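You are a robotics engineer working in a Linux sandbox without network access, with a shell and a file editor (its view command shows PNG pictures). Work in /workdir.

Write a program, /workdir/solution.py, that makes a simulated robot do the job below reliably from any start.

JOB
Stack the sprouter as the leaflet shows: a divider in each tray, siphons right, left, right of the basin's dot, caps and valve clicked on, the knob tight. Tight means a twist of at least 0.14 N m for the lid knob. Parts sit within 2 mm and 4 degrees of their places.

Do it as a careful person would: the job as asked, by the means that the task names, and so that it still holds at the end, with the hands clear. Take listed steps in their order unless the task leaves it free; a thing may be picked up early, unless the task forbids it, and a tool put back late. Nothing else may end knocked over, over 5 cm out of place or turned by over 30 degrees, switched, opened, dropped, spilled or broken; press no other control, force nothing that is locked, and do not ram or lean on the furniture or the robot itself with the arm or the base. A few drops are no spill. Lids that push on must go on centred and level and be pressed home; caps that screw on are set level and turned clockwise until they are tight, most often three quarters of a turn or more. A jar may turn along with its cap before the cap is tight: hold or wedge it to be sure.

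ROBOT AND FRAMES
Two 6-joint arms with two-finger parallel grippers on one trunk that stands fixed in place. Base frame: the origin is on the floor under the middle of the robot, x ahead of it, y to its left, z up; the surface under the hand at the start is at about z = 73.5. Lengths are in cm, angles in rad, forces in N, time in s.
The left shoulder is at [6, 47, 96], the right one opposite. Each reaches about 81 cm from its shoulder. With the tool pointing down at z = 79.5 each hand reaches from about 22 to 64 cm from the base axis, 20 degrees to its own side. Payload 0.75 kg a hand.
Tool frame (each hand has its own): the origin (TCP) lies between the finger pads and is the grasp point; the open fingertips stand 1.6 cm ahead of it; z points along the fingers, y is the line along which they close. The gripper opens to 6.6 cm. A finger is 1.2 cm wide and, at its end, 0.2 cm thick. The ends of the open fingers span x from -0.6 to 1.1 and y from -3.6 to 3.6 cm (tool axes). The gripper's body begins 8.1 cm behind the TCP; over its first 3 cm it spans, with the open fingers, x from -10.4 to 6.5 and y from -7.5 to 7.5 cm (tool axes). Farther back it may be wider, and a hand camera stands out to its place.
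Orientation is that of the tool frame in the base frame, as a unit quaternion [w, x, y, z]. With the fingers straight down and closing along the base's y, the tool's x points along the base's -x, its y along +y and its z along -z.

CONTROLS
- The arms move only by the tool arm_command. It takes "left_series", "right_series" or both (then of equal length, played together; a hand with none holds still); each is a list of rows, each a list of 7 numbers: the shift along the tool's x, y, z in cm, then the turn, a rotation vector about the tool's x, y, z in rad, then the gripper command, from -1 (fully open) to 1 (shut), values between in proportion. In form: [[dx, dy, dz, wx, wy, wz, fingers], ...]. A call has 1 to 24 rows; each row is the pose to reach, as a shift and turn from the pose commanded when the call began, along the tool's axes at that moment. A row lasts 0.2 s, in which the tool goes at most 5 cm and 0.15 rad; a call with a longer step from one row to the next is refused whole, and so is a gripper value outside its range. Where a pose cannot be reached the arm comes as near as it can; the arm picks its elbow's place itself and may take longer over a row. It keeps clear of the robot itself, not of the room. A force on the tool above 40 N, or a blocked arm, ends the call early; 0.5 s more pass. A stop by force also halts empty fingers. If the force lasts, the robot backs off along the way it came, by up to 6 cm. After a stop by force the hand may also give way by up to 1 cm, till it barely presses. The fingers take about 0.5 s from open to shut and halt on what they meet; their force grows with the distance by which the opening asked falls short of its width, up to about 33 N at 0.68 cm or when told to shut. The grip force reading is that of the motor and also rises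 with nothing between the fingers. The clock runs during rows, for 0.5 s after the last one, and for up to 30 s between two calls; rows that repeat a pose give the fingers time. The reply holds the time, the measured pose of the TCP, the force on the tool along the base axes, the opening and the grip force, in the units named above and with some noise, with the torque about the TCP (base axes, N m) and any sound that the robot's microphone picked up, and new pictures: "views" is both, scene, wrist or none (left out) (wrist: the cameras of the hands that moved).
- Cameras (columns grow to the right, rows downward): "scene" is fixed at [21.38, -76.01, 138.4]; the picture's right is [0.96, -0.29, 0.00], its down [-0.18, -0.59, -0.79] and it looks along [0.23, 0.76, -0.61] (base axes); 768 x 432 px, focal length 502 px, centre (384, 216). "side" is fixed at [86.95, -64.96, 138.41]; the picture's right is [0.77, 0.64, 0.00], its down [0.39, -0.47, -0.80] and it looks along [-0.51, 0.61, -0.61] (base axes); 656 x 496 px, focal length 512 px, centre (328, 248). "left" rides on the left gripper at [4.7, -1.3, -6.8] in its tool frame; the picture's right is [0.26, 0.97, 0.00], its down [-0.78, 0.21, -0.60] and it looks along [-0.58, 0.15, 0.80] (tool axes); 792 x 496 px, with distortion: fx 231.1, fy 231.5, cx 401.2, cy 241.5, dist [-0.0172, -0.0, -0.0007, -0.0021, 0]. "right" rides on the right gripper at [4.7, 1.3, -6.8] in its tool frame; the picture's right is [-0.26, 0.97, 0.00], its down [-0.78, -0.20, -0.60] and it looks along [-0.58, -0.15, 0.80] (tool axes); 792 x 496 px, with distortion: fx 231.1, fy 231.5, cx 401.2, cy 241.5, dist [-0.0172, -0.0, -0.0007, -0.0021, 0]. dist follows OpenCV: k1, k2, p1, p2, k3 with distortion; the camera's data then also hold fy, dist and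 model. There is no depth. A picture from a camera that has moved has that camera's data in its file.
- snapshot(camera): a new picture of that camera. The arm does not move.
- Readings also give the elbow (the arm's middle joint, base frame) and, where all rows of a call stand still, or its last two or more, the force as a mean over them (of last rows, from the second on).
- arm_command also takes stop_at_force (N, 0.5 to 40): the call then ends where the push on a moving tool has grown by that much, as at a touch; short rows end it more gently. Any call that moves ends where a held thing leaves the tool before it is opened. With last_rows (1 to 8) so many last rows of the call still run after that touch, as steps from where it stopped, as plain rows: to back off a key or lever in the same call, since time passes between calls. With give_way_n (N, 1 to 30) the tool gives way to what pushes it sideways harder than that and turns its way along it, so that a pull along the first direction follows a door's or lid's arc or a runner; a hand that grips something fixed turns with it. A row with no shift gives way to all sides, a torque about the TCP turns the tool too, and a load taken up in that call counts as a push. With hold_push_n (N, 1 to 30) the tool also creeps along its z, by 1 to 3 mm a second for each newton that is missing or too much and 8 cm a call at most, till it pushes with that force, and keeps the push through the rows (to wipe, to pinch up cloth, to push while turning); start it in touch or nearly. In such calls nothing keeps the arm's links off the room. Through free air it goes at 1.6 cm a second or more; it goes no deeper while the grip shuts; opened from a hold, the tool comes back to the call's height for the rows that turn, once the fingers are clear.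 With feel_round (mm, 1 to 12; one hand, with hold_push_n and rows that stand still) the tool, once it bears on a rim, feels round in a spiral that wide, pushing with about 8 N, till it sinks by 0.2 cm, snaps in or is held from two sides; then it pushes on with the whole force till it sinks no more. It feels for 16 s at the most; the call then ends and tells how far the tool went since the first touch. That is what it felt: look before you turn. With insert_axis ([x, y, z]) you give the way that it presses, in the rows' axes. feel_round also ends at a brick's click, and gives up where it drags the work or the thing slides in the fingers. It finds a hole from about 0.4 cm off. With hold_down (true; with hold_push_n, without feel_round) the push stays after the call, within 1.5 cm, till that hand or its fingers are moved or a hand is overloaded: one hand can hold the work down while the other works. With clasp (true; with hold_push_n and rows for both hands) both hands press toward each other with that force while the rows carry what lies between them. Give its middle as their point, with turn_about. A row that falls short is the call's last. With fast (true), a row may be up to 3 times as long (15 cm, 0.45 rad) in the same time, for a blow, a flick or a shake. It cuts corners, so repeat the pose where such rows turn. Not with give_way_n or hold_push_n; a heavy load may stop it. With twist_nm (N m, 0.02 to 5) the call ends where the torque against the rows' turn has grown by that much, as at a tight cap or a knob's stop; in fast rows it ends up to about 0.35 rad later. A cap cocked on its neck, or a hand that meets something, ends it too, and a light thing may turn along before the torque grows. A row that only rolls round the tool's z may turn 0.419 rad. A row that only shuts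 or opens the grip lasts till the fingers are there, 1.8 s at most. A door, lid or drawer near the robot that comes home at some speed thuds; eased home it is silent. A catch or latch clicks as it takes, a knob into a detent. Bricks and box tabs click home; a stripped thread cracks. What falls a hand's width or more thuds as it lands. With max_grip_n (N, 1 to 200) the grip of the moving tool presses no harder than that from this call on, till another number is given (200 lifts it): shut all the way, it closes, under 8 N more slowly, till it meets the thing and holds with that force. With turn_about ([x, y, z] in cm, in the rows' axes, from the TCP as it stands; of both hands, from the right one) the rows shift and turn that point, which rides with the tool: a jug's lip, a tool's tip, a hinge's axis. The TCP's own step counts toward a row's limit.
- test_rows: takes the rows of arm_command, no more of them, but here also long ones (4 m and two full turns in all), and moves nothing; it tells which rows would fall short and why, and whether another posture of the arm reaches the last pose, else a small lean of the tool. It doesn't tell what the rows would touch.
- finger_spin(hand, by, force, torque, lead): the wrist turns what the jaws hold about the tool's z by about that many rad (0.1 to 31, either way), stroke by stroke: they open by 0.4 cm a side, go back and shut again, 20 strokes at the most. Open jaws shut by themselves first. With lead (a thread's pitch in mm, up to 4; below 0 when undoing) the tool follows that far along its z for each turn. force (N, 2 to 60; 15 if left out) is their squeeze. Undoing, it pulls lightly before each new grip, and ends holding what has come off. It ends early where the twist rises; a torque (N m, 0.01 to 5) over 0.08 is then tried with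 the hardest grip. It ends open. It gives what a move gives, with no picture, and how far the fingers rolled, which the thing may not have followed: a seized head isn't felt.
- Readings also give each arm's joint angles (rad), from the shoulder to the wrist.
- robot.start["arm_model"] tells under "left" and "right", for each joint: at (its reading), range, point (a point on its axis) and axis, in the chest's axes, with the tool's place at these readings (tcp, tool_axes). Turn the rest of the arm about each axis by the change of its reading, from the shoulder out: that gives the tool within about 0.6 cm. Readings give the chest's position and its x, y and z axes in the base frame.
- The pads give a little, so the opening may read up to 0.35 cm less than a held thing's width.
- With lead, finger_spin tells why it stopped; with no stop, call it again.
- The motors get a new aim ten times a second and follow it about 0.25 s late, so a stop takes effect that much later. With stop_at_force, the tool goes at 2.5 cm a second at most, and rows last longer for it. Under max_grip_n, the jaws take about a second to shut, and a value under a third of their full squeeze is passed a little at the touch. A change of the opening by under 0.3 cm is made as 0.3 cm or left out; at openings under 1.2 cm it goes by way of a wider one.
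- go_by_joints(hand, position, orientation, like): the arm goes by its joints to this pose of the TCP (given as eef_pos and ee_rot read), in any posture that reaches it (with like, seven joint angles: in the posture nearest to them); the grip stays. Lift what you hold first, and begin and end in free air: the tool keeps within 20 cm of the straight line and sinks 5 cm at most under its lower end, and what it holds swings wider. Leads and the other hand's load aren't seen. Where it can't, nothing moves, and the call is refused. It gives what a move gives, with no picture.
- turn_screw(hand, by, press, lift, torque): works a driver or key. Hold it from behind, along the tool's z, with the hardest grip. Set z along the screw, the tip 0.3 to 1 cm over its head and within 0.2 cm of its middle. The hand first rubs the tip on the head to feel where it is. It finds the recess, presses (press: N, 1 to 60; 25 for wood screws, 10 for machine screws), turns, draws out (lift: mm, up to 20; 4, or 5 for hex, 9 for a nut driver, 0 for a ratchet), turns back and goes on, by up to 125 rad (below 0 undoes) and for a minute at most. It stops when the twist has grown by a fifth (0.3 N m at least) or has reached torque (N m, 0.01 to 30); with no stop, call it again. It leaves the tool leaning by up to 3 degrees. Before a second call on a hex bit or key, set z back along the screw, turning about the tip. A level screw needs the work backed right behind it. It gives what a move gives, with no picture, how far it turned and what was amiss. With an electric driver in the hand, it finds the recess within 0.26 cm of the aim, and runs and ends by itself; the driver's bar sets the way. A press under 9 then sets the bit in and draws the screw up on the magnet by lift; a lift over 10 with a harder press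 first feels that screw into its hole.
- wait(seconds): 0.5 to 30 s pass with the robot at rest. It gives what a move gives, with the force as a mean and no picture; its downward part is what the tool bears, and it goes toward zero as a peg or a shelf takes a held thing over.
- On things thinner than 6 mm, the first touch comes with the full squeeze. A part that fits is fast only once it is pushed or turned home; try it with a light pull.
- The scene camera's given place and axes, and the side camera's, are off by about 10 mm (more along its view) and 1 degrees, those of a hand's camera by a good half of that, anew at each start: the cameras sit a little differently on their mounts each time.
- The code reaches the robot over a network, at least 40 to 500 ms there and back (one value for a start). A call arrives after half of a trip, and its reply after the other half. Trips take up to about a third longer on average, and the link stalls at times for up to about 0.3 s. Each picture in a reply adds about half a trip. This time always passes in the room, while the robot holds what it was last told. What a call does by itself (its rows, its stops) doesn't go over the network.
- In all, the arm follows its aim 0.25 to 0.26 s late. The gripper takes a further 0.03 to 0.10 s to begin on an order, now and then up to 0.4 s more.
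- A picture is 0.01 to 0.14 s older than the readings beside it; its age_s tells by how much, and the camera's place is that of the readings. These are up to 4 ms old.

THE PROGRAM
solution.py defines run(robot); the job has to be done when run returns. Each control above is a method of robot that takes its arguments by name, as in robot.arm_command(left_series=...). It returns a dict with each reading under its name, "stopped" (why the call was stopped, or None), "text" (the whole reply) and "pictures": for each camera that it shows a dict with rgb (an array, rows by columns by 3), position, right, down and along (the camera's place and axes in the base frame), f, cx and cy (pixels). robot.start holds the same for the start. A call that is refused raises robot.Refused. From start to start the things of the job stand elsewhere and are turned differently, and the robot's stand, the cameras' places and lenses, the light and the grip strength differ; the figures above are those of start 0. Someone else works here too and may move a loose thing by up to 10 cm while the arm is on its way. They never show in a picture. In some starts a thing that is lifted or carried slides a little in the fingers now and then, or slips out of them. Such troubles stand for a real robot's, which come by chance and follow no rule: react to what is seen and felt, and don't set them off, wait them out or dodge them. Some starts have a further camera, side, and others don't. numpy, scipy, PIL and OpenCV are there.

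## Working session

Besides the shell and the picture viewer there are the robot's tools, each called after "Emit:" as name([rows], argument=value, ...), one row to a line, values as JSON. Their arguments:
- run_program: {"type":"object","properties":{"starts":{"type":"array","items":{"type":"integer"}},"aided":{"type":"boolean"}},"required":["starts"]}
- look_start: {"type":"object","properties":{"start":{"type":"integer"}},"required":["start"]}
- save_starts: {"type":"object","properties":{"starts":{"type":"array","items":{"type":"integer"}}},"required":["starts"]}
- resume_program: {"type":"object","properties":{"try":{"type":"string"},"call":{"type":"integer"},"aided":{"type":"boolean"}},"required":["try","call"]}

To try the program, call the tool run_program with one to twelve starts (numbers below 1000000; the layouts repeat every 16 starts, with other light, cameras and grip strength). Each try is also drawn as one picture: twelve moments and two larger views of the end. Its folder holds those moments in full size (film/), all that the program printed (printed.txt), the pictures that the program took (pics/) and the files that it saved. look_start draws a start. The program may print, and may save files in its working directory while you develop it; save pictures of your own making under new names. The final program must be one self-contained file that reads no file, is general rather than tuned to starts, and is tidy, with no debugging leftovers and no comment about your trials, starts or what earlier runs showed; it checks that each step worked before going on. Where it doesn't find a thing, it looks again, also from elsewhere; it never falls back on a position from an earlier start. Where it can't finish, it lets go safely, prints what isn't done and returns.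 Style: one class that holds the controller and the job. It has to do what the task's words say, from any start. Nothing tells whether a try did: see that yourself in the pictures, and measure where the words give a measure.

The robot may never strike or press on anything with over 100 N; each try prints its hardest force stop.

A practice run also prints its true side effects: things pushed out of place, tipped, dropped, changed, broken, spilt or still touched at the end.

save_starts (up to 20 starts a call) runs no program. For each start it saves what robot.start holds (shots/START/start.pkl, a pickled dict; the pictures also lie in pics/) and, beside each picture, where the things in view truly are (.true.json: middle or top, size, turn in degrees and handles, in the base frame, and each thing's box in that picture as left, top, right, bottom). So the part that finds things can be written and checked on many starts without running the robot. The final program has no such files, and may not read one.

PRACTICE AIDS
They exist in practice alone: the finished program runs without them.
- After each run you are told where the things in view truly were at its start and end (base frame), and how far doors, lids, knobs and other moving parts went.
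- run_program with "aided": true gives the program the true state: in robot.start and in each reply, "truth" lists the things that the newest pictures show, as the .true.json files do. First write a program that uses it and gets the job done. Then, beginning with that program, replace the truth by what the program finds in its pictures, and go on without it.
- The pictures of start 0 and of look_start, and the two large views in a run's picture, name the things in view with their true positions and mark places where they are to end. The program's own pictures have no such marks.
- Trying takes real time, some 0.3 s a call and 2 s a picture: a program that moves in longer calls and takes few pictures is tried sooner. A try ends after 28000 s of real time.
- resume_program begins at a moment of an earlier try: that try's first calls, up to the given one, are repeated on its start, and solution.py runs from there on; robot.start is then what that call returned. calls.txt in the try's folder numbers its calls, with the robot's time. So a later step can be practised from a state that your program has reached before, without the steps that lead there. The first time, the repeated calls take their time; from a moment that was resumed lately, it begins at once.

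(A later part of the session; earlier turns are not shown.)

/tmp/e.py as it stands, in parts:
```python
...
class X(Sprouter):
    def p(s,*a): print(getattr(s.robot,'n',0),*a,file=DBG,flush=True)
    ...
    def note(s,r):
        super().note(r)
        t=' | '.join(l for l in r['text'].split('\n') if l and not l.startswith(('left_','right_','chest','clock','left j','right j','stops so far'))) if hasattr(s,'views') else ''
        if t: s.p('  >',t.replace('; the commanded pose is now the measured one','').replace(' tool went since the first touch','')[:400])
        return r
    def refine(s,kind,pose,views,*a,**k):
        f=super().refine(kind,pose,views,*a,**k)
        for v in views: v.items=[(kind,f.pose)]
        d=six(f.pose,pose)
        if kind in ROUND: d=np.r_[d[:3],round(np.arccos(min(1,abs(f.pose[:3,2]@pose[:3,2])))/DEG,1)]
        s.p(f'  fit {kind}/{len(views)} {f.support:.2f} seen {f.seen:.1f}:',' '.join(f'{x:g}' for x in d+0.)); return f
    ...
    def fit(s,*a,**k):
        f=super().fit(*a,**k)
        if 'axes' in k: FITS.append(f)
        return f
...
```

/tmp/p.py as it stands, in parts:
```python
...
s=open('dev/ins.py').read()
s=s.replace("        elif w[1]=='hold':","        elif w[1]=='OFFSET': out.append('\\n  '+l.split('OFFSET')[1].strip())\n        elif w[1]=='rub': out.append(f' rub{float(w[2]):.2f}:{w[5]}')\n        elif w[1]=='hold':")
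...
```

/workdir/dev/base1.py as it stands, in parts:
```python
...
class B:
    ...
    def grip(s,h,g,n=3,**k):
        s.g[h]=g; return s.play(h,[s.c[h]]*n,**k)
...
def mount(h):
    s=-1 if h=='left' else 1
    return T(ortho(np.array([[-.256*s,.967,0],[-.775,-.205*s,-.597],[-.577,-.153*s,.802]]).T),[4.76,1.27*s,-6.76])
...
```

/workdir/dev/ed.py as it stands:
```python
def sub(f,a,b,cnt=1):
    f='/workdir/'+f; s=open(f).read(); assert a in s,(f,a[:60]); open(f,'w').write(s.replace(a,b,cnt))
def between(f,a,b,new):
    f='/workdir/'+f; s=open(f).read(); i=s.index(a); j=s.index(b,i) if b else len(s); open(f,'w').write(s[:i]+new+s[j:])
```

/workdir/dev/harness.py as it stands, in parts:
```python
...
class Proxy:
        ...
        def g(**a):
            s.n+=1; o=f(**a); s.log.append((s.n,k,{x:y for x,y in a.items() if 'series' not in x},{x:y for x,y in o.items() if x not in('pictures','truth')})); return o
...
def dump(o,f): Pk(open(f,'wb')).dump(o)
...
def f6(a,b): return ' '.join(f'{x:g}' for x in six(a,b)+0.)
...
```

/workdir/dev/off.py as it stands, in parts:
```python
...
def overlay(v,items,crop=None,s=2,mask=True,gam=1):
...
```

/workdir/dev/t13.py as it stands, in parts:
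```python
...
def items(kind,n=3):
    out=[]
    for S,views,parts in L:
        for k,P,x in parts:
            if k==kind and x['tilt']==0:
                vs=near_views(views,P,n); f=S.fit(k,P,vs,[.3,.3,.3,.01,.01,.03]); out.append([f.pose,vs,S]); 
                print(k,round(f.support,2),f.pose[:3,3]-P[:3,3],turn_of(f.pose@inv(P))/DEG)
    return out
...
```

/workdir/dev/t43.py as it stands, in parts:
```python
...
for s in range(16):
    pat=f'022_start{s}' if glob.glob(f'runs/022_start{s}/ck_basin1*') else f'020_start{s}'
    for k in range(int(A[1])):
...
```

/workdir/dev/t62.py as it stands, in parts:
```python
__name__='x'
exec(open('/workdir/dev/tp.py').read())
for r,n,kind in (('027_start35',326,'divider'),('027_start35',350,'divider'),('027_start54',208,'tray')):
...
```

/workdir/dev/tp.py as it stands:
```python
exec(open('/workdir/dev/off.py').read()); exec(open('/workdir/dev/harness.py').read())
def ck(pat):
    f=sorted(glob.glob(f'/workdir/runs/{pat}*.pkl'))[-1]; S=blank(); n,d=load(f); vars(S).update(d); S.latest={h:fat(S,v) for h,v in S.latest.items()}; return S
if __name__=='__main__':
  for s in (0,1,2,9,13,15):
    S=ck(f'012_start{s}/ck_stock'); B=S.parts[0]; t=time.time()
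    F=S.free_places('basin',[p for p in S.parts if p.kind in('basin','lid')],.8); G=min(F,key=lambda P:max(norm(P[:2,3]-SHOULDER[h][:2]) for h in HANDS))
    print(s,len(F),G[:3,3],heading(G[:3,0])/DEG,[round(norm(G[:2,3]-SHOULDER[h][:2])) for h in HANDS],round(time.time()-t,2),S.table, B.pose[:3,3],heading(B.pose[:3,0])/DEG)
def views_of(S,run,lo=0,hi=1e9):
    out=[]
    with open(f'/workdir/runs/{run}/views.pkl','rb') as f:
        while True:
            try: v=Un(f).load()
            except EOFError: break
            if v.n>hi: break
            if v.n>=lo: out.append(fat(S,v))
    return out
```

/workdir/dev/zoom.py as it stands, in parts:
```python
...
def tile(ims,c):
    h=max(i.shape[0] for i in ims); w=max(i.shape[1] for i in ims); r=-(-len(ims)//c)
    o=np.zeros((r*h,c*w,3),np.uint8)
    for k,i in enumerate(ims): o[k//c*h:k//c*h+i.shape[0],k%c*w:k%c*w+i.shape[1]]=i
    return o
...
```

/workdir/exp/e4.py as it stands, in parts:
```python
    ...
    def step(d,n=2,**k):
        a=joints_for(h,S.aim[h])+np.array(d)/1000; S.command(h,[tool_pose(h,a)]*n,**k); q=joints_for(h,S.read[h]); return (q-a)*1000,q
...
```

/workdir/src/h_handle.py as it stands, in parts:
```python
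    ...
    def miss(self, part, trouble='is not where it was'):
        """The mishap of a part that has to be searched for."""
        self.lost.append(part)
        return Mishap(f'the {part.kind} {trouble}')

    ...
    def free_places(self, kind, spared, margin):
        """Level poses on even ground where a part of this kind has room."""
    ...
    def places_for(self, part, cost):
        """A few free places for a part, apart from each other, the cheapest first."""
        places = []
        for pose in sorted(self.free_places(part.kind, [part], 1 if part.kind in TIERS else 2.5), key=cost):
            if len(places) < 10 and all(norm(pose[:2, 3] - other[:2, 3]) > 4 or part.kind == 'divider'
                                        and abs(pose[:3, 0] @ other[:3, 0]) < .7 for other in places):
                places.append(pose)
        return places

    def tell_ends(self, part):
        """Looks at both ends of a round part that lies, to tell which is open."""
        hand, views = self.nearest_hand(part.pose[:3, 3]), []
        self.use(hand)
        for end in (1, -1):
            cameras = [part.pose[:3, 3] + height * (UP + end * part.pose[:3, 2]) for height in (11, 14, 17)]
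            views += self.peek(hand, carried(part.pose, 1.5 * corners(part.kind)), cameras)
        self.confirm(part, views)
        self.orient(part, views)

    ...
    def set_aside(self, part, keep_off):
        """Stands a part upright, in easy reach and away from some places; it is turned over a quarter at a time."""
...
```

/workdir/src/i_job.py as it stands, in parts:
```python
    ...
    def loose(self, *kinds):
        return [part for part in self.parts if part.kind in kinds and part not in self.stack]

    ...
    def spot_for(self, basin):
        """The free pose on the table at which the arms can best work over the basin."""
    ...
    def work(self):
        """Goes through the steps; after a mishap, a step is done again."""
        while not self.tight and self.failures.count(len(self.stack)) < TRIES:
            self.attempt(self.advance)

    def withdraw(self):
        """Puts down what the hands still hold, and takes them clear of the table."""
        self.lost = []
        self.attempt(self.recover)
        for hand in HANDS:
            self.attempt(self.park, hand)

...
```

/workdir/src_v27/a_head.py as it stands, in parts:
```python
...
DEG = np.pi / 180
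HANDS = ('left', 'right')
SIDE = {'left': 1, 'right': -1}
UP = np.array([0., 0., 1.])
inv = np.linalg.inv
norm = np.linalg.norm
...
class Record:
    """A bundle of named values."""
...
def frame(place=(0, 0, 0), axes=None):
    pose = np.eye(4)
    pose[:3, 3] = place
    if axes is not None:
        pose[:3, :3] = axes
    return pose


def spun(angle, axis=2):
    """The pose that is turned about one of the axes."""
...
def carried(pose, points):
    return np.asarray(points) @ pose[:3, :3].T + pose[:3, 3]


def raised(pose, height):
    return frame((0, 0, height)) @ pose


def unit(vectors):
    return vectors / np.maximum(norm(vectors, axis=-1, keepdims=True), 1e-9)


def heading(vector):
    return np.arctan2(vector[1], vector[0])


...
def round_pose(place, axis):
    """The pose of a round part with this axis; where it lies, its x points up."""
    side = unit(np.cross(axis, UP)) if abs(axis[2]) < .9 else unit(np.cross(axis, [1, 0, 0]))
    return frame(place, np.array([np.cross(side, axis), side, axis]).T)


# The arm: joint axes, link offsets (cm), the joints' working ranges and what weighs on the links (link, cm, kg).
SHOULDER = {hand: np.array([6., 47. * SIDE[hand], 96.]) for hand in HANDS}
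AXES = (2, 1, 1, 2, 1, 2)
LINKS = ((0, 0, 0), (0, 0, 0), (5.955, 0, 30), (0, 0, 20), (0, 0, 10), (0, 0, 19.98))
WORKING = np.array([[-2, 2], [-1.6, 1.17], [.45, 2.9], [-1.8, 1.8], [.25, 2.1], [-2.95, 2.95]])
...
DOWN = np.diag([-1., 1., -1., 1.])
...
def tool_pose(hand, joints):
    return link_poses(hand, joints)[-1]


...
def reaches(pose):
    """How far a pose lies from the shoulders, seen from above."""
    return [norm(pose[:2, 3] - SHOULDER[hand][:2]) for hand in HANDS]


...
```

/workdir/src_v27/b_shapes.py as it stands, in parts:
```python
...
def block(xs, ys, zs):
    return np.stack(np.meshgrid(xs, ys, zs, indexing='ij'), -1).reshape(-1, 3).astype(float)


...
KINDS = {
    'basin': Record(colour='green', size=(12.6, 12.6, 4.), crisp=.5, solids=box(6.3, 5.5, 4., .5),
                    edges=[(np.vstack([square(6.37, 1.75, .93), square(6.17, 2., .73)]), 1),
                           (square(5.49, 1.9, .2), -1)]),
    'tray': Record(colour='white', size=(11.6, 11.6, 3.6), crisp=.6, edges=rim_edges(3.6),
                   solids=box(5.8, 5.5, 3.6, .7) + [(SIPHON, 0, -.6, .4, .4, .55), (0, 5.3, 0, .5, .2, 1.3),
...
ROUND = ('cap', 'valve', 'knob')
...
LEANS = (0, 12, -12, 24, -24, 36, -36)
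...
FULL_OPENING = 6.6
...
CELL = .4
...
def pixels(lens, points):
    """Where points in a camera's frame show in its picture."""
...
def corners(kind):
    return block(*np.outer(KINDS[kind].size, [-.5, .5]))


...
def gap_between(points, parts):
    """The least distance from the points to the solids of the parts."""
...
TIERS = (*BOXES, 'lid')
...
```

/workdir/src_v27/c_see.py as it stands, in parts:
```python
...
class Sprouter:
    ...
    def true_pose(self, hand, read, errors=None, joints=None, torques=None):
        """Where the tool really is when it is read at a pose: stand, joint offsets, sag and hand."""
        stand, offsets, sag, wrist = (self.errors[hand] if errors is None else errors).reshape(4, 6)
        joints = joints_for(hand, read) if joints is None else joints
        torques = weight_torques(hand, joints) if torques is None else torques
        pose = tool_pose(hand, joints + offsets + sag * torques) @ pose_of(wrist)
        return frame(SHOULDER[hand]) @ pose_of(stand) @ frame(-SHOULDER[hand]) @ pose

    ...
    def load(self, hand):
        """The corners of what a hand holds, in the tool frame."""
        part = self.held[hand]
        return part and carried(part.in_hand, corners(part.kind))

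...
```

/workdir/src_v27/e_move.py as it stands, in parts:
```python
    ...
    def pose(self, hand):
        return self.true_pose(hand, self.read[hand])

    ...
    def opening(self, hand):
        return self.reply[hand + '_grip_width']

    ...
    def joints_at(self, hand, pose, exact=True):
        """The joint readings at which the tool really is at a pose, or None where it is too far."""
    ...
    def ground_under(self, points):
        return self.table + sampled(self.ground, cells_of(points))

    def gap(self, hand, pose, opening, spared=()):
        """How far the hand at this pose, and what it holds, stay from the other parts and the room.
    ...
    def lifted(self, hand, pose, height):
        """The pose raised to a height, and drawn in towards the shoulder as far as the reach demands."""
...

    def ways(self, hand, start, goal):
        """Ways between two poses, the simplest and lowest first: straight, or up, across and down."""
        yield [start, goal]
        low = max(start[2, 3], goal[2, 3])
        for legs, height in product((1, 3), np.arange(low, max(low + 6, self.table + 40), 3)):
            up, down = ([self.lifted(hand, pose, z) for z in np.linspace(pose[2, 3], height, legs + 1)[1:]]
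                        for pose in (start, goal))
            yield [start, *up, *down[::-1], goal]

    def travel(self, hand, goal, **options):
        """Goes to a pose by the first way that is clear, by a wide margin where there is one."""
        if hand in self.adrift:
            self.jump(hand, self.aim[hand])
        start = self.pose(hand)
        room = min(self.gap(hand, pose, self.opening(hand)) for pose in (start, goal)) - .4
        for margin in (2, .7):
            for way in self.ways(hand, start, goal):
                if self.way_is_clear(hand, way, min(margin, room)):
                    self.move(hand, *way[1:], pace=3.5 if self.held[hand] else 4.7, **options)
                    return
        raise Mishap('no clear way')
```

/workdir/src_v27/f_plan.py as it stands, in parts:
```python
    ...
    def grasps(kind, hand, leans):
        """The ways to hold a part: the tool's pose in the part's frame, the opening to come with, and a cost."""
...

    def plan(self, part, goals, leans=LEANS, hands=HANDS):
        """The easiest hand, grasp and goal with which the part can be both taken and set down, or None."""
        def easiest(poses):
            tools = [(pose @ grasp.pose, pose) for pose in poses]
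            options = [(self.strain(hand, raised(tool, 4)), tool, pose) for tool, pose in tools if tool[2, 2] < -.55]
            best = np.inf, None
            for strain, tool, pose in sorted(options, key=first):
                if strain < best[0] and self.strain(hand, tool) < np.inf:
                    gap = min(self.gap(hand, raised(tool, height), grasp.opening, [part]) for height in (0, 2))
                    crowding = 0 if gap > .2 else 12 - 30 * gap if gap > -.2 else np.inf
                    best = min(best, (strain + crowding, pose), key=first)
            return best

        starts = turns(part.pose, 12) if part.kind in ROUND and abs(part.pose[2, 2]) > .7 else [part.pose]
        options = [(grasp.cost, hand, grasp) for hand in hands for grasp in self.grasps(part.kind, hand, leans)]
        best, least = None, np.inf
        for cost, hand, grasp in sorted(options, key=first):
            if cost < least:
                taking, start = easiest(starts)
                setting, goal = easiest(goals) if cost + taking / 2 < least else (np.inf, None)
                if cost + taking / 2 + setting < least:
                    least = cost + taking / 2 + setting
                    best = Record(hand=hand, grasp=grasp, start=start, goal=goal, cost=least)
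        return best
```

```bash
cd /workdir && export OMP_NUM_THREADS=1 OPENBLAS_NUM_THREADS=1 && cat > dev/t63.py <<'EOF'
__name__='x'
exec(open('/workdir/dev/tp.py').read())
r='029_start78'
S=ck(r+'/ck_basin1'); log=load(f'/workdir/runs/{r}/log.pkl')[0]
def at(n): S.note([o for m,k,a,o in log if m==n][0])
V={v.n:v for v in views_of(S,r,80,92)}
cap=min(S.loose('cap'),key=lambda p:norm(p.pose[:2,3]-[40.8,-28])); cap.pose=V[84].items[0][1]
at(84); S.hand='right'
spot=S.stack[0].pose[None,:2,3]
got={}
class Stop(Exception): pass
def shift(part,goals,leans): got['a']=(goals,leans); raise Stop
S.shift=shift; S.tell_ends=lambda p:None
try: S.set_aside(cap,spot)
except Stop: pass
plan=S.plan(cap,*got['a']); print(plan.goal[:3,3],plan.cost,(plan.start@plan.grasp.pose)[:3,:3],(plan.goal@plan.grasp.pose)[:3,:3])
at(91); cap.in_hand=inv(plan.grasp.pose); cap.width=1.48; S.held['right']=cap
def wic(hand,way,margin):
    joints=[S.joints_at(hand,p,False) for p in way]; out=[]
    if any(j is None for j in joints): print('none'); return False
    for a,b in zip(joints,joints[1:]):
        count=2+int(abs(b-a)@[50,50,40,25,25,12]/4)
        out.append(float(round(min(S.gap(hand,S.true_pose(hand,None,joints=x),S.opening(hand)) for x in np.linspace(a,b,count)[1:]),2)))
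    if len(way)<5: print(round(margin,2),[p[:3,3].round(0).tolist() for p in way],out, [j.round(2).tolist() for j in joints[1:3]])
    return min(out)>=margin
S.way_is_clear=wic
def move(h,*p,**k): print('MOVE',len(p)); raise Stop
S.move=move
try: S.travel('right',raised(plan.goal,3)@inv(cap.in_hand))
except (Stop,Mishap) as e: print(repr(e))
print(S.joints('right'), S.joints_at('right',raised(plan.goal,3)@inv(cap.in_hand)))
EOF
python3 dev/t63.py 2>&1 | cut -c1-280 | head -32
```

```text
[ 44.8  -43.6   74.58] 0.09702739666602805 [[ 0.   -1.   -0.  ]
 [-0.71 -0.    0.71]
 [-0.71  0.   -0.71]] [[ 0.    1.    0.  ]
 [ 0.71 -0.    0.71]
 [ 0.71  0.   -0.71]]
0.15 [[49.0, -45.0, 79.0], [45.0, -45.0, 78.0]] [-0.49] [[-0.28, 0.64, 1.86, 0.82, 1.09, 0.67]]
0.15 [[49.0, -45.0, 79.0], [49.0, -45.0, 79.0], [45.0, -45.0, 79.0], [45.0, -45.0, 78.0]] [0.53, -0.49, 0.85] [[-0.26, 0.7, 1.66, 0.78, 1.18, -2.36], [-0.28, 0.6, 1.87, 0.81, 1.11, 0.7]]
0.15 [[49.0, -45.0, 79.0], [49.0, -45.0, 82.0], [45.0, -45.0, 82.0], [45.0, -45.0, 78.0]] [0.53, -0.49, 0.84] [[-0.26, 0.63, 1.66, 0.77, 1.23, -2.31], [-0.28, 0.53, 1.87, 0.79, 1.16, 0.76]]
0.15 [[49.0, -45.0, 79.0], [49.0, -45.0, 85.0], [45.0, -45.0, 85.0], [45.0, -45.0, 78.0]] [0.51, -0.49, 0.81] [[-0.25, 0.57, 1.66, 0.75, 1.27, -2.25], [-0.28, 0.46, 1.86, 0.77, 1.22, 0.82]]
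0.15 [[49.0, -45.0, 79.0], [49.0, -45.0, 88.0], [45.0, -45.0, 88.0], [45.0, -45.0, 78.0]] [0.48, -0.49, 0.76] [[-0.25, 0.51, 1.64, 0.74, 1.33, -2.2], [-0.28, 0.39, 1.85, 0.75, 1.27, 0.88]]
0.15 [[49.0, -45.0, 79.0], [49.0, -45.0, 91.0], [45.0, -45.0, 91.0], [45.0, -45.0, 78.0]] [0.43, -0.49, 0.7] [[-0.25, 0.46, 1.61, 0.72, 1.38, -2.14], [-0.28, 0.33, 1.82, 0.73, 1.33, 0.94]]
0.15 [[49.0, -45.0, 79.0], [49.0, -45.0, 94.0], [45.0, -45.0, 94.0], [45.0, -45.0, 78.0]] [0.37, -0.49, 0.62] [[-0.25, 0.42, 1.58, 0.72, 1.44, -2.09], [-0.28, 0.28, 1.78, 0.72, 1.4, 1.0]]
0.15 [[49.0, -45.0, 79.0], [49.0, -45.0, 97.0], [45.0, -45.0, 97.0], [45.0, -45.0, 78.0]] [0.31, -0.49, 0.53] [[-0.25, 0.38, 1.53, 0.71, 1.51, -2.03], [-0.27, 0.24, 1.74, 0.71, 1.46, 1.06]]
0.15 [[49.0, -45.0, 79.0], [49.0, -45.0, 100.0], [45.0, -45.0, 100.0], [45.0, -45.0, 78.0]] [0.22, -0.48, 0.42] [[-0.25, 0.35, 1.47, 0.71, 1.57, -1.97], [-0.27, 0.2, 1.68, 0.71, 1.53, 1.13]]
0.15 [[49.0, -45.0, 79.0], [49.0, -45.0, 103.0], [45.0, -45.0, 103.0], [45.0, -45.0, 78.0]] [0.13, -0.48, 0.28] [[-0.25, 0.33, 1.4, 0.71, 1.64, -1.91], [-0.27, 0.18, 1.61, 0.71, 1.6, 1.19]]
0.15 [[49.0, -45.0, 79.0], [49.0, -45.0, 106.0], [45.0, -45.0, 106.0], [45.0, -45.0, 78.0]] [0.02, -0.48, 0.13] [[-0.25, 0.31, 1.32, 0.72, 1.7, -1.84], [-0.27, 0.16, 1.54, 0.71, 1.67, 1.25]]
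0.15 [[49.0, -45.0, 79.0], [49.0, -45.0, 109.0], [45.0, -45.0, 109.0], [45.0, -45.0, 78.0]] [-0.11, -0.49, -0.04] [[-0.25, 0.31, 1.22, 0.73, 1.78, -1.77], [-0.27, 0.15, 1.45, 0.72, 1.74, 1.32]]
0.15 [[49.0, -45.0, 79.0], [49.0, -45.0, 112.0], [45.0, -45.0, 112.0], [45.0, -45.0, 78.0]] [-0.26, -0.49, -0.24] [[-0.25, 0.32, 1.11, 0.75, 1.85, -1.7], [-0.27, 0.15, 1.35, 0.74, 1.81, 1.39]]
0.15 [[49.0, -45.0, 79.0], [45.0, -45.0, 78.0]] [-0.49] [[-0.28, 0.64, 1.86, 0.82, 1.09, 0.67]]
0.15 [[49.0, -45.0, 79.0], [49.0, -45.0, 79.0], [45.0, -45.0, 79.0], [45.0, -45.0, 78.0]] [0.53, -0.49, 0.85] [[-0.26, 0.7, 1.66, 0.78, 1.18, -2.36], [-0.28, 0.6, 1.87, 0.81, 1.11, 0.7]]
0.15 [[49.0, -45.0, 79.0], [49.0, -45.0, 82.0], [45.0, -45.0, 82.0], [45.0, -45.0, 78.0]] [0.53, -0.49, 0.84] [[-0.26, 0.63, 1.66, 0.77, 1.23, -2.31], [-0.28, 0.53, 1.87, 0.79, 1.16, 0.76]]
0.15 [[49.0, -45.0, 79.0], [49.0, -45.0, 85.0], [45.0, -45.0, 85.0], [45.0, -45.0, 78.0]] [0.51, -0.49, 0.81] [[-0.25, 0.57, 1.66, 0.75, 1.27, -2.25], [-0.28, 0.46, 1.86, 0.77, 1.22, 0.82]]
0.15 [[49.0, -45.0, 79.0], [49.0, -45.0, 88.0], [45.0, -45.0, 88.0], [45.0, -45.0, 78.0]] [0.48, -0.49, 0.76] [[-0.25, 0.51, 1.64, 0.74, 1.33, -2.2], [-0.28, 0.39, 1.85, 0.75, 1.27, 0.88]]
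0.15 [[49.0, -45.0, 79.0], [49.0, -45.0, 91.0], [45.0, -45.0, 91.0], [45.0, -45.0, 78.0]] [0.43, -0.49, 0.7] [[-0.25, 0.46, 1.61, 0.72, 1.38, -2.14], [-0.28, 0.33, 1.82, 0.73, 1.33, 0.94]]
0.15 [[49.0, -45.0, 79.0], [49.0, -45.0, 94.0], [45.0, -45.0, 94.0], [45.0, -45.0, 78.0]] [0.37, -0.49, 0.62] [[-0.25, 0.42, 1.58, 0.72, 1.44, -2.09], [-0.28, 0.28, 1.78, 0.72, 1.4, 1.0]]
0.15 [[49.0, -45.0, 79.0], [49.0, -45.0, 97.0], [45.0, -45.0, 97.0], [45.0, -45.0, 78.0]] [0.31, -0.49, 0.53] [[-0.25, 0.38, 1.53, 0.71, 1.51, -2.03], [-0.27, 0.24, 1.74, 0.71, 1.46, 1.06]]
0.15 [[49.0, -45.0, 79.0], [49.0, -45.0, 100.0], [45.0, -45.0, 100.0], [45.0, -45.0, 78.0]] [0.22, -0.48, 0.42] [[-0.25, 0.35, 1.47, 0.71, 1.57, -1.97], [-0.27, 0.2, 1.68, 0.71, 1.53, 1.13]]
0.15 [[49.0, -45.0, 79.0], [49.0, -45.0, 103.0], [45.0, -45.0, 103.0], [45.0, -45.0, 78.0]] [0.13, -0.48, 0.28] [[-0.25, 0.33, 1.4, 0.71, 1.64, -1.91], [-0.27, 0.18, 1.61, 0.71, 1.6, 1.19]]
0.15 [[49.0, -45.0, 79.0], [49.0, -45.0, 106.0], [45.0, -45.0, 106.0], [45.0, -45.0, 78.0]] [0.02, -0.48, 0.13] [[-0.25, 0.31, 1.32, 0.72, 1.7, -1.84], [-0.27, 0.16, 1.54, 0.71, 1.67, 1.25]]
0.15 [[49.0, -45.0, 79.0], [49.0, -45.0, 109.0], [45.0, -45.0, 109.0], [45.0, -45.0, 78.0]] [-0.11, -0.49, -0.04] [[-0.25, 0.31, 1.22, 0.73, 1.78, -1.77], [-0.27, 0.15, 1.45, 0.72, 1.74, 1.32]]
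0.15 [[49.0, -45.0, 79.0], [49.0, -45.0, 112.0], [45.0, -45.0, 112.0], [45.0, -45.0, 78.0]] [-0.26, -0.49, -0.24] [[-0.25, 0.32, 1.11, 0.75, 1.85, -1.7], [-0.27, 0.15, 1.35, 0.74, 1.81, 1.39]]
Mishap('no clear way')
```

```bash
cd /workdir && export OMP_NUM_THREADS=1 OPENBLAS_NUM_THREADS=1 && cat > dev/t64.py <<'EOF'
__name__='x'
exec(open('/workdir/dev/tp.py').read())
ims=[]
for r,n,kind in (('029_start91',158,'divider'),('027_start35',326,'divider')):
    cks=sorted((int(f.split('/')[-1].split('_')[2]),f.split('/')[-1].split('_')[1]) for f in glob.glob(f'runs/{r}/ck_*'))
    c=[c for c in cks if c[0]>=n and c[1].startswith(kind)][0]; S=ck(f'{r}/ck_{c[1]}_{c[0]}_'); G=S.stack[-1].pose; base=S.stack[-3 if kind=='divider' else -1]
    V=views_of(S,r,n-3,n)[-2:]
    f=S.refine(kind,G,V)
    if kind=='divider': G=S.refine('tray',base.pose,V,.2,.01).pose@inv(base.pose)@G
    sup=lambda p:S.fit(kind,p,V,[.03,.03,.02,.001,.001,.004],search=False).support
    print(r,n,f6(f.pose,G),round(sup(G),2),round(sup(f.pose),2),round(sup(G)/sup(f.pose),2))
    for v in V:
        u=pixels(v.lens,carried(inv(v.camera)@G,corners(kind))); c=(u.min(0)+u.max(0))/2; rr=(u.max(0)-u.min(0)).max()*.6
        ims.append(overlay(v,[(kind,G)],np.r_[c-rr,c+rr],280/rr,True,.8).copy())
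cv2.imwrite('/workdir/v/a.png',tile(ims,2))
EOF
python3 dev/t64.py
```

```text
029_start91 158 4.4 -0.6 5.5 1.3 2.2 0.5 0.37 0.57 0.66
027_start35 326 2 -1.2 2.4 1 -2.9 -1.7 0.46 0.57 0.81
```

View /workdir/v/a.png

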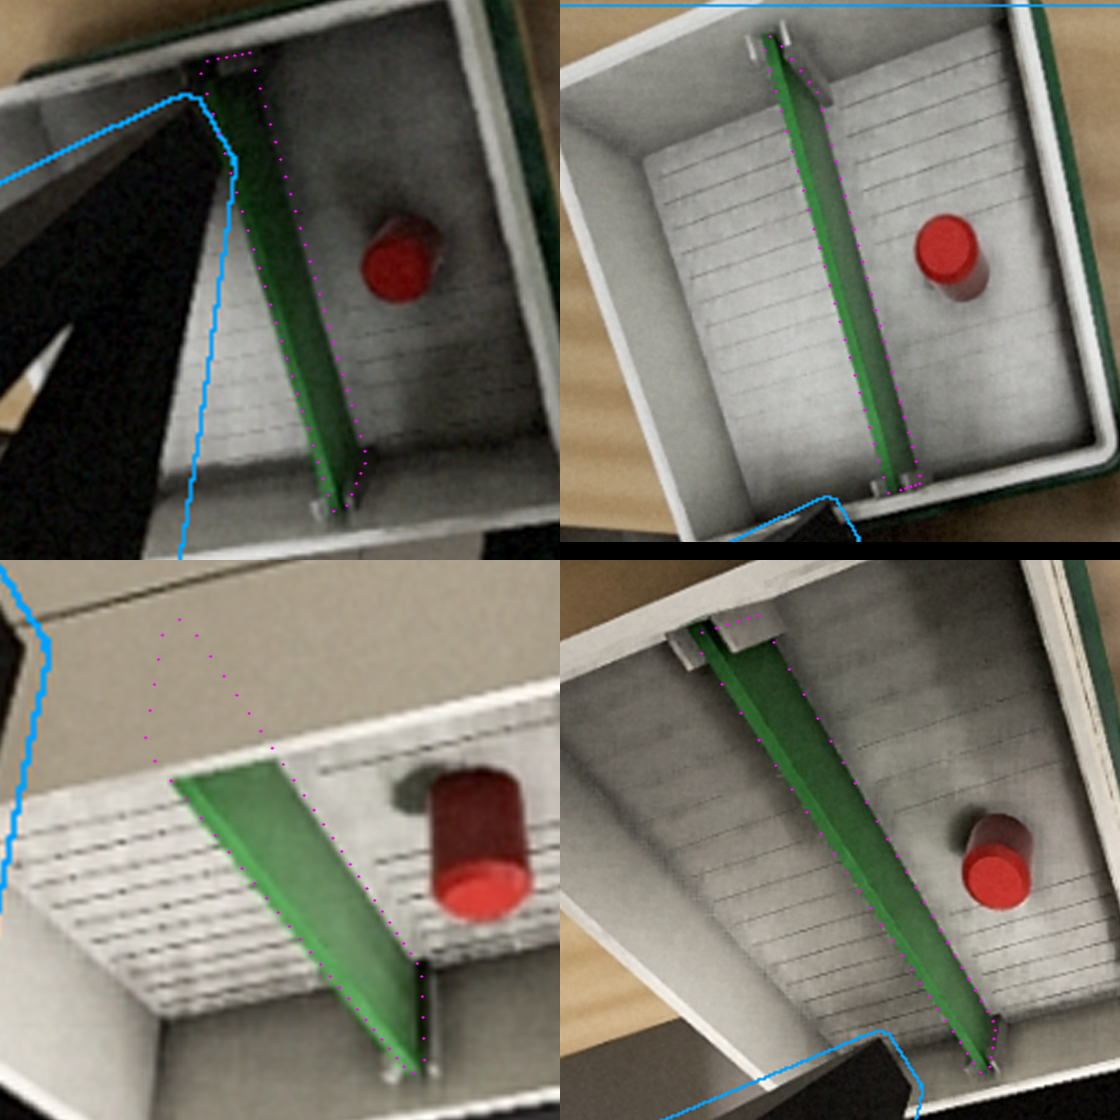

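```bash
cd /workdir && export OMP_NUM_THREADS=1 OPENBLAS_NUM_THREADS=1 && cat > dev/t65.py <<'EOF'
__name__='x'
exec(open('/workdir/dev/tp.py').read())
import re,collections
R=collections.defaultdict(list); rng=np.random.default_rng(0)
for r in (sorted(glob.glob('runs/029*'))+['runs/027_start35','runs/027_start54','runs/028_start60','runs/028_start58'])[int(sys.argv[1])::2]:
    r=r[5:]; cks=sorted((int(f.split('/')[-1].split('_')[2]),f.split('/')[-1].split('_')[1]) for f in glob.glob(f'runs/{r}/ck_*'))
    seats=[(int(l.split()[0]),l.split()[2]) for l in open(f'runs/{r}/dbg.txt') if ' SEAT ' in l]
    S=ck(f'{r}/ck_stock'); A=views_of(S,r)
    for n,kind in seats:
        if kind=='knob': continue
        c=[c for c in cks if c[0]>=n and c[1].startswith(kind)][0]; S=ck(f'{r}/ck_{c[1]}_{c[0]}_'); G=S.stack[-1].pose; base=S.stack[-3 if kind=='divider' else -1]
        V=[Record(**vars(v)) for v in A if v.n<=n][-2:]
        f=S.refine(kind,G,V); s=rng.choice([1,-1])
        if kind=='divider':
            G=S.refine('tray',base.pose,V,.2,.01).pose@inv(base.pose)@G
            W=[G,G@frame((0,5.3*s,0))@spun(.06*rng.choice([1,-1]))@frame((0,-5.3*s,0)),G@frame((0,5.3*s,0))@spun(.1*s,0)@frame((0,-5.3*s,0)),raised(G,-.6)]
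        else:
            T=G@spun(rng.integers(4)*np.pi/2); W=[G]+[frame((0,0,0))@T@frame((0,5.5+d,0))@spun(a,0)@frame((0,-5.5,0))@inv(T)@G for d,a in((.2,.045),(-.2,.045))]+[frame((.2,.2,-.5))@G]
        sp=[.03,.03,.02,.001,.001,.004]
        a=lambda w:S.fit(kind,w,V,sp,search=False).support
        b=lambda w:sum(S.fit(kind,w,[v],sp,search=False).merit for v in V)
        R[kind].append([[g(w)/g(f.pose) for w in W] for g in (a,b)])
dump(dict(R),f'/tmp/seat{sys.argv[1]}.pkl')
EOF
(python3 dev/t65.py 0 & python3 dev/t65.py 1; wait); python3 - <<'EOF'
import pickle,numpy as np
np.set_printoptions(precision=2,suppress=True,linewidth=170)
A=[pickle.load(open(f'/tmp/seat{i}.pkl','rb')) for i in (0,1)]
for k in A[0]:
    X=np.array(A[0][k]+A[1][k])
    for j in (0,1): print(k,len(X),j,'ok',np.sort(X[:,j,0])[:5],'bad med',np.median(X[:,j,1:],0),'pass@.75',(X[:,j,1:]>.75).mean(0))
EOF
```

```text
tray 46 0 ok [0.56 0.7  0.86 0.89 0.91] bad med [0.55 0.53 0.22] pass@.75 [0.   0.04 0.  ]
tray 46 1 ok [0.57 0.71 0.71 0.84 0.88] bad med [0.54 0.57 0.27] pass@.75 [0. 0. 0.]
divider 48 0 ok [0.66 0.73 0.75 0.79 0.81] bad med [0.25 0.54 0.55] pass@.75 [0.   0.08 0.31]
divider 48 1 ok [0.85 0.89 0.89 0.9  0.91] bad med [0.26 0.7  0.92] pass@.75 [0.   0.42 0.77]
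tank 15 0 ok [0.9  0.93 0.95 0.96 0.97] bad med [0.57 0.54 0.22] pass@.75 [0.   0.07 0.  ]
tank 15 1 ok [0.9  0.93 0.97 0.97 0.97] bad med [0.61 0.57 0.26] pass@.75 [0. 0. 0.]
lid 16 0 ok [0.96 0.97 0.97 0.98 0.98] bad med [0.5  0.63 0.31] pass@.75 [0.12 0.25 0.  ]
lid 16 1 ok [0.75 0.95 0.98 0.98 0.98] bad med [0.5  0.65 0.48] pass@.75 [0.06 0.19 0.  ]
```

```bash
cd /workdir && export OMP_NUM_THREADS=1 OPENBLAS_NUM_THREADS=1 && cat > /tmp/ed3.py <<'EOF'
exec(open('/workdir/dev/ed.py').read())
between('src/e_move.py','    def ways(','    def travel(','''    def ways(self, hand, start, goal):
        """Ways between two poses, the simplest and lowest first: straight; up, across and down; by a detour."""
        yield [start, goal]
        low = max(start[2, 3], goal[2, 3])
        for (legs, detour), height in product(((1, 0), (3, 0), (3, 12)),
                                              np.arange(low, max(low + 6, self.table + 40), 3)):
            up, down = ([self.lifted(hand, pose, z) for z in np.linspace(pose[2, 3], height, legs + 1)[1:]]
                        for pose in (start, goal))
            for column in (up, down) if detour else ():
                inward = frame(detour * unit((MIDDLES[hand] - column[-1][:3, 3]) * [1, 1, 0]))
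                column.append(self.lifted(hand, inward @ column[-1], height))
            yield [start, *up, *down[::-1], goal]

''')
sub('src/a_head.py','''AXES = (2''','''MIDDLES = {hand: np.array([40., 28. * SIDE[hand], 0.]) for hand in HANDS}
AXES = (2''')
sub('src/a_head.py','''# The arm: joint axes, link offsets (cm), the joints' working ranges and what weighs on the links (link, cm, kg).
''','''# The arms: their shoulders, the middles of their work spaces, joint axes, link offsets (cm), the joints' working
# ranges and what weighs on the links (link, cm, kg).
''')
sub('src/f_plan.py','''    def plan(self, part, goals, leans=LEANS, hands=HANDS):''','''    def doubt(self):
        """How far to depart from the best choice, because the present step keeps failing."""
        return max(0, self.failures.count(len(self.stack)) - 2)

    def plan(self, part, goals, leans=LEANS, hands=HANDS):''')
sub('src/f_plan.py','''        options = [(grasp.cost, hand, grasp) for hand in hands for grasp in self.grasps(part.kind, hand, leans)]
''','''        options = [(grasp.cost + self.doubt() * self.random.random(), hand, grasp)
                   for hand in hands for grasp in self.grasps(part.kind, hand, leans)]
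''')
between('src/h_handle.py','''        places = []
        for pose in sorted(self.free_places(''','    def tell_ends','''        places = []
        for pose in sorted(self.free_places(part.kind, [part], 1 if part.kind in TIERS else 2.5), key=cost):
            if len(places) < 10 + 2 * self.doubt() and all(
                    norm(pose[:2, 3] - other[:2, 3]) > 4
                    or part.kind == 'divider' and abs(pose[:3, 0] @ other[:3, 0]) < .7 for other in places):
                places.append(pose)
        return places[-10:]

''')
EOF
python3 /tmp/ed3.py; python3 dev/t63.py 2>&1 | tail -3 | cut -c1-200; awk 'length>120' src/*.py; cat dev/t43.py | head -60
```

```text
MOVE 9
Stop()
[-0.26  0.7   1.66  0.78  1.18 -2.36] [-0.28  0.63  1.87  0.82  1.09  0.67]
__name__='x'; import sys; A=sys.argv[1:]; sys.argv=sys.argv[:1]
exec(open('/workdir/dev/t42.py').read())
rng=np.random.default_rng(int(A[0]))
def scatter(S,part,r=10):
    F=[p for p in S.free_places(part.kind,[part],.3) if norm(p[:2,3]-part.pose[:2,3])<r]
    if not F: return
    P=F[rng.integers(len(F))]; size=KINDS[part.kind].size
    if part.kind in ROUND:
        u=rng.random()
        if part.kind=='knob' or u<.3: part.pose=P
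        elif u<.9: a=rng.uniform(0,6.3); part.pose=along(P[:3,3]-(size[2]-size[0])/2*UP,spun(a)[:3,0])
        else: part.pose=P@DOWN
    else: part.pose=frame(P[:3,3],part.pose[:3,:3])
def job(S):
    out=[]
    for kind,place,side in STEPS:
        base=S.top_tier()
        goals = turns(base.pose @ frame(place), 12 if kind in ROUND else 2 if kind == 'divider' else 4)
        if side: goals = [max(goals, key=lambda pose: side * pose[:3, 0] @ S.stack[0].pose[:3, 0])]
        part = min(S.loose(kind), key=lambda part: norm(part.pose[:2, 3] - base.pose[:2, 3]))
        p=S.plan(part,goals)
        if not p: print('  NO ADD',kind,part.pose[:3,3],part.pose[:3,2]); part.pose=goals[0]
        else:
            T=p.goal@p.grasp.pose; out.append(f"{kind[0]}{p.hand[0]}{round(np.arccos(-T[2,2])/DEG)}"+(f'({p.cost:.0f})' if p.cost>5 else '')); part.pose=p.goal
        S.stack.append(part)
    return out
for s in range(16):
    pat=f'022_start{s}' if glob.glob(f'runs/022_start{s}/ck_basin1*') else f'020_start{s}'
    for k in range(int(A[1])):
        S=ck(pat+'/ck_basin1'); S.lost=[]
        if k:
            for p in S.loose(*ROUND): scatter(S,p,6)
            L=[p for p in S.parts if p not in S.stack]; scatter(S,L[rng.integers(len(L))])
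        n=dry(S,False); o=job(S); print(s,k,n,' '.join(o),flush=True)
```

```bash
cd /workdir && export OMP_NUM_THREADS=1 OPENBLAS_NUM_THREADS=1 && cat > dev/dry.py <<'EOF'
import sys; A=sys.argv[1:]; __name__='x'
exec(open('/workdir/dev/tp.py').read())
import io,contextlib,traceback
class D(Sprouter):
    def setj(s,h,q): s.read[h]=s.aim[h]=tool_pose(h,q)
    def drive(s,h,*G,**k):
        s.n+=1
        for g in G:
            if (g<WORKING[:,0]-.25).any() or (g>WORKING[:,1]+.25).any(): s.warn.append(f'lim{g.round(2)}')
        s.setj(h,G[-1])
    def opening(s,h): return s.w[h] if s.grip[h]>.99 else FULL_OPENING*(1-s.grip[h])/2
    def set_fingers(s,h,o): s.grip[h]=1-2*o/FULL_OPENING
    def surround(s,part,plan):
        s.w[plan.hand]={'basin':.8,'tray':.25,'tank':.25,'divider':.2,'lid':2.07,'cap':1.5,'valve':1.9,'knob':3.1}[part.kind]
        s.log.append(f"{part.kind[:2]}{plan.hand[0]}{round(np.arccos(-(plan.start@plan.grasp.pose)[2,2])/DEG)}"); s.last=(part,plan)
        super().surround(part,plan)
    def view(s,h):
        v=Record(**vars(s.latest[h])); v.read=s.read[h]; v.opening=s.opening(h); v.load=s.load(h); v.tool=s.pose(h); v.camera=v.tool@s.mount[h]; return v
    def confirm(s,part,views,**k):
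        if not views: raise s.miss(part,'has no views')
        if k=={} and len(views)<2: s.warn.append('1view:'+part.kind)
    def recognise(s,part,views): return True
    def orient(s,*a): return 1
    def check_hold(s,h): pass
    def trim(s,*a): pass
    def push(s,h,F): s.heard='snap'
    def rub(s,*a): pass
    def enter(s,h,goal): s.move(h,goal@inv(s.held[h].in_hand)); return True
    def fit(s,*a,**k): return Record(support=1)
    def roll(s,h,a,**k): return {'stopped':True,h+'_moment':[0,0,1]}
    def attempt(s,step,*a):
        try: step(*a)
        except (Mishap,ValueError) as m:
            tb=[f.name for f in traceback.extract_tb(m.__traceback__)][1:]; s.log.append('!'); s.mis.append(f'{len(s.stack)}:{m}@'+'>'.join(dict.fromkeys(tb))); s.failures.append(len(s.stack))
def scatter(S,part,r,rng,yaw=True):
    F=[p for p in S.free_places(part.kind,[part],.3) if norm(p[:2,3]-part.pose[:2,3])<r and p[0,3]>25]
    if not F: return
    P=F[rng.integers(len(F))]; size=KINDS[part.kind].size
    if part.kind in ROUND:
        u=rng.random()
        if part.kind=='knob' or u<.3: part.pose=P
        elif u<.93: a=rng.uniform(0,6.3); part.pose=round_pose(P[:3,3]-(size[2]-size[0])/2*UP,spun(a)[:3,0])
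        else: part.pose=P@DOWN
    else:
        for _ in range(8):
            Q=frame(P[:3,3],part.pose[:3,:3])@spun(rng.uniform(-3.2,3.2) if part.kind!='basin' else rng.uniform(-.2,.2))
            pts=carried(Q,block(*[np.linspace(-x/2,x/2,9) for x in size[:2]],[-size[2]/2+.3,0]))
            if gap_between(pts,[p for p in S.parts if p is not part])>.3 and (S.ground_under(pts)<Q[2,3]-size[2]/2+.3).all(): part.pose=Q; return
CK=sorted(glob.glob('/workdir/runs/02[789]_*/ck_stock*'))
def make(seed):
    rng=np.random.default_rng(seed); f=CK[seed%len(CK)]; S=ck(f[len('/workdir/runs/'):-4]); S.__class__=D
    S.n=0; S.w={}; S.log=[]; S.mis=[]; S.warn=[]; S.failures=[]; S.random=rng
    dx,dy=rng.integers(-5,6),rng.integers(-8,9)
    for k in ('boards','ground','foreign'): setattr(S,k,np.roll(getattr(S,k),(dx,dy),(0,1)))
    for p in S.parts: p.pose=frame((dx*CELL,dy*CELL,0))@p.pose
    for p in S.loose(*ROUND):
        if rng.random()<.6: scatter(S,p,5,rng)
    L=S.loose('tray','tank','lid','basin',*ROUND)
    for i in rng.choice(len(L),2): scatter(S,L[i],10,rng)
    return S,f.split('/')[3]
if A:
  for seed in (range(int(A[0]),int(A[1]),int(A[2])) if len(A)==3 else map(int,A[0].split(','))):
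    t=time.time(); S,name=make(seed)
    try: S.work(); S.withdraw()
    except Exception: S.mis.append(traceback.format_exc()[-400:])
    from collections import Counter
    print(seed,name,'OK' if S.tight else 'FAIL',S.n,round(time.time()-t),' '.join(S.log) if not S.tight else len(S.log),dict(Counter(S.mis)) or '',S.warn[:2] or '',flush=True)
EOF
timeout 500 python3 dev/dry.py 0 6 1 | cut -c1-400
```

```text
0 027_start33 OK 235 5 17  
1 027_start34 OK 246 5 18  
2 027_start35 OK 272 5 20  
3 027_start36 OK 311 7 23  
4 027_start37 OK 283 6 21  
5 027_start39 OK 273 6 20  
```

```bash
cd /workdir && export OMP_NUM_THREADS=1 OPENBLAS_NUM_THREADS=1 && (timeout 560 python3 dev/dry.py 6 400 2 > /tmp/d0.txt & timeout 560 python3 dev/dry.py 7 400 2 > /tmp/d1.txt; wait); cat /tmp/d0.txt /tmp/d1.txt | awk '{c[$3]++} END{for(k in c) print k,c[k]}'; cat /tmp/d0.txt /tmp/d1.txt | grep "FAIL\|{\|\[" | cut -c1-420
```

```text
OK 175
FAIL 1
32 029_start80 OK 297 6 22  ['1view:valve']
36 027_start33 OK 342 9 28 {'1:cannot convert float NaN to integer@advance>add>lay_out>set_aside>shift>take>surround': 4} 
44 027_start44 OK 350 9 31 {'1:cannot convert float NaN to integer@advance>add>lay_out>set_aside>shift>take>surround': 7} 
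56 028_start60 OK 272 6 20  ['1view:valve']
68 029_start80 OK 285 6 21  ['1view:valve']
80 027_start44 OK 314 9 28 {'1:cannot convert float NaN to integer@advance>add>lay_out>set_aside>shift>take>surround': 7} 
108 027_start33 OK 260 7 19  ['1view:valve']
116 027_start44 OK 270 6 20  ['1view:valve']
126 028_start57 OK 272 6 20  ['1view:valve']
162 028_start57 FAIL 35 5 ! ! ! ! ! ! ! ! ! ! ! ! {'0:the basin cannot be taken as it seems to lie@advance>slide_basin>take': 12} 
166 028_start62 OK 259 5 19  ['1view:cap']
9 027_start48 OK 285 6 21  ['1view:valve']
23 028_start63 OK 296 7 26 {'1:cannot convert float NaN to integer@advance>add>lay_out>set_aside>shift>take>surround': 6} 
25 029_start64 OK 321 7 24  ['1view:valve']
41 027_start39 OK 296 6 26 {'1:cannot convert float NaN to integer@advance>add>lay_out>set_aside>shift>take>surround': 6} ['1view:valve']
49 028_start51 OK 297 6 22  ['1view:valve']
53 028_start56 OK 260 5 19  ['1view:cap']
63 029_start66 OK 258 5 19  ['1view:valve']
81 027_start48 OK 347 9 30 {'1:cannot convert float NaN to integer@advance>add>lay_out>set_aside>shift>take>surround': 6} 
85 028_start51 OK 271 5 20  ['1view:valve']
93 028_start61 OK 284 8 21  ['1view:valve']
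95 028_start63 OK 290 7 24 {'1:cannot convert float NaN to integer@advance>add>lay_out>set_aside>shift>take>surround': 4} 
117 027_start48 OK 361 10 33 {'1:cannot convert float NaN to integer@advance>add>lay_out>set_aside>shift>take>surround': 9} 
121 028_start51 OK 284 6 21  ['1view:valve']
123 028_start53 OK 314 8 26 {'1:cannot convert float NaN to integer@advance>add>lay_out>set_aside>shift>take>surround': 4} /workdir/dev/dry.py:15: RuntimeWarning: invalid value encountered in arccos
  s.log.append(f"{part.kind[:2]}{plan.hand[0]}{round(np.arccos(-(plan.start@plan.grasp.pose)[2,2])/DEG)}"); s.last=(part,plan)
/workdir/dev/dry.py:15: RuntimeWarning: invalid value encountered in arccos
  s.log.append(f"{part.kind[:2]}{plan.hand[0]}{round(np.arccos(-(plan.start@plan.grasp.pose)[2,2])/DEG)}"); s.last=(part,plan)
```

```bash
cd /workdir && export OMP_NUM_THREADS=1 OPENBLAS_NUM_THREADS=1 && sed -i 's/np.arccos(-(plan.start@plan.grasp.pose)\[2,2\])/np.arccos(min(1,-(plan.start@plan.grasp.pose)[2,2]))/' dev/dry.py && cat > dev/t66.py <<'EOF'
import sys; sys.argv=sys.argv[:1]
exec(open('/workdir/dev/dry.py').read())
S,_=make(162); B=S.parts[0]; print(B.pose[:3,3],heading(B.pose[:3,0])/DEG,reaches(B.pose)); spot=S.spot_for(B); print(spot[:3,3],heading(spot[:3,0])/DEG)
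for p in S.parts[1:]:
    if norm(p.pose[:2,3]-B.pose[:2,3])<22: print(p.kind,p.pose[:3,3])
print(S.plan(B,[spot]), S.plan(B,[B.pose]))
keep=S.parts; S.parts=[B]; print('alone',S.plan(B,[spot]))
for x in range(52,70,2):
    row=''
    for y in range(-16,20,4):
        for yaw in (-90,-115,-135):
            B.pose=frame((x,y,B.pose[2,3]))@spun(yaw*DEG); p=S.plan(B,[spot]); row+='.' if not p else str(min(9,int(p.cost)))
        row+=' '
    print(x,row)
EOF
python3 dev/t66.py
```

```text
[56.8   2.   75.62] -74.5198549137837 [np.float64(67.8648657259402), np.float64(70.58073391514206)]
[32.   -2.   75.62] -90.00000000000001
tray [51.17 21.17 76.46]
lid [ 48.26 -16.36  76.01]
None <x.Record object at 0x7fee44dd3430>
alone None
52 000 000 000 000 002 001 001 000 010 
54 000 000 000 000 .42 002 001 010 010 
56 000 000 000 002 .92 022 001 010 010 
58 000 000 000 .42 ..4 .42 012 021 010 
60 000 000 .12 ..3 ..4 .92 .22 021 011 
62 000 002 ..3 ..4 ... ..4 .42 022 021 
64 000 ..3 ..4 ... ... ..9 .93 .22 022 
66 ..3 ..4 ... ... ... ... ..9 .92 .22 
68 ..4 ... ... ... ... ... ... .94 .32 
```

```bash
cd /workdir && export OMP_NUM_THREADS=1 OPENBLAS_NUM_THREADS=1 && cat > dev/t67.py <<'EOF'
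import sys; sys.argv=sys.argv[:1]
exec(open('/workdir/dev/dry.py').read())
S,_=make(162); B=S.parts[0]; S.parts=[B]
for leans in (LEANS,LEANS+(48,-48,60,-60)):
  for x in range(56,70,2):
    row=''
    for y in range(-8,12,4):
        for yaw in (-70,-90,-115,-135):
            B.pose=frame((x,y,B.pose[2,3]))@spun(yaw*DEG); p=S.plan(B,[frame((-4,0,0))@B.pose],leans); row+='.' if not p else str(min(9,int(p.cost)))
        row+=' '
    print(x,row)
  print()
EOF
python3 dev/t67.py; grep -h "SEARCH" runs/02[3-9]*/dbg.txt | grep "basin True\|tank True\|tray True\|lid True" | cut -c1-60 | sort -k3 -u | head -40
```

```text
56 0000 1001 2122 0011 0000 
58 0000 2112 2223 1122 0000 
60 2111 2122 3434 2122 1121 
62 2112 3223 4.4. 3233 1132 
64 3223 4444 .... 4444 2243 
66 4334 .... .... .... 43.4 
68 54.. .... .... .... .4.. 

56 0000 1001 2122 0011 0000 
58 0000 2112 2223 1122 0000 
60 2111 2122 3434 2122 1121 
62 2112 3223 464. 3233 1132 
64 3223 4444 7.7. 4444 2243 
66 4334 .67. .... 67.. 4374 
68 547. .... .... .... 64.. 

50 SEARCH basin True [38.5 18.1 75.6] [ 0.   -0.01  1.  ] [(
188 SEARCH basin True [41.3  0.4 75.5] [-0.01  0.01  1.  ] [
53 SEARCH basin True [43.1  4.8 75.5] [ 0.   -0.01  1.  ] [(
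50 SEARCH basin True [45.2  7.2 75.6] [-0.   -0.01  1.  ] [(
404 SEARCH lid True [ 48.4 -26.6  76.2] [ 0.01 -0.    1.  ] 
399 SEARCH lid True [ 56.  -15.6  75.8] [0.01 0.12 0.99] [([
58 SEARCH lid True [35.5  4.1 75.1] [-0.   -0.01  1.  ] [([3
353 SEARCH tank True [59.6 52.4 75.8] [-0. -0.  1.] [([59.9,
347 SEARCH tank True [60.2 49.3 76.3] [-0.01  0.08  1.  ] [(
159 SEARCH tray True [ 35.5 -13.2  76. ] [-0.01 -0.19  0.98]
581 SEARCH tray True [19.7 25.6 93.6] [-0.21 -0.    0.98] [(
419 SEARCH tray True [19.9 25.9 93.6] [-0.21  0.    0.98] [(
527 SEARCH tray True [20.  25.9 93.7] [-0.21  0.    0.98] [(
473 SEARCH tray True [20.1 25.7 93.6] [-0.2   0.    0.98] [(
251 SEARCH tray True [20.1 25.9 93.7] [-0.21  0.    0.98] [(
363 SEARCH tray True [20.2 26.2 93.7] [-0.21  0.    0.98] [(
307 SEARCH tray True [20.3 26.2 93.7] [-0.21 -0.    0.98] [(
273 SEARCH tray True [36.7 66.3 75.8] [0.02 0.07 1.  ] [([32
107 SEARCH tray True [40.9 37.3 76.4] [-0.01 -0.    1.  ] [(
88 SEARCH tray True [42.3 37.8 76.3] [-0.    0.01  1.  ] [([
237 SEARCH tray True [43.2 38.6 76.3] [-0.    0.01  1.  ] [(
196 SEARCH tray True [48.2 22.1 76.4] [-0.  0.  1.] [([32.7,
196 SEARCH tray True [50.3 25.4 76.4] [ 0.   -0.01  1.  ] [(
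```

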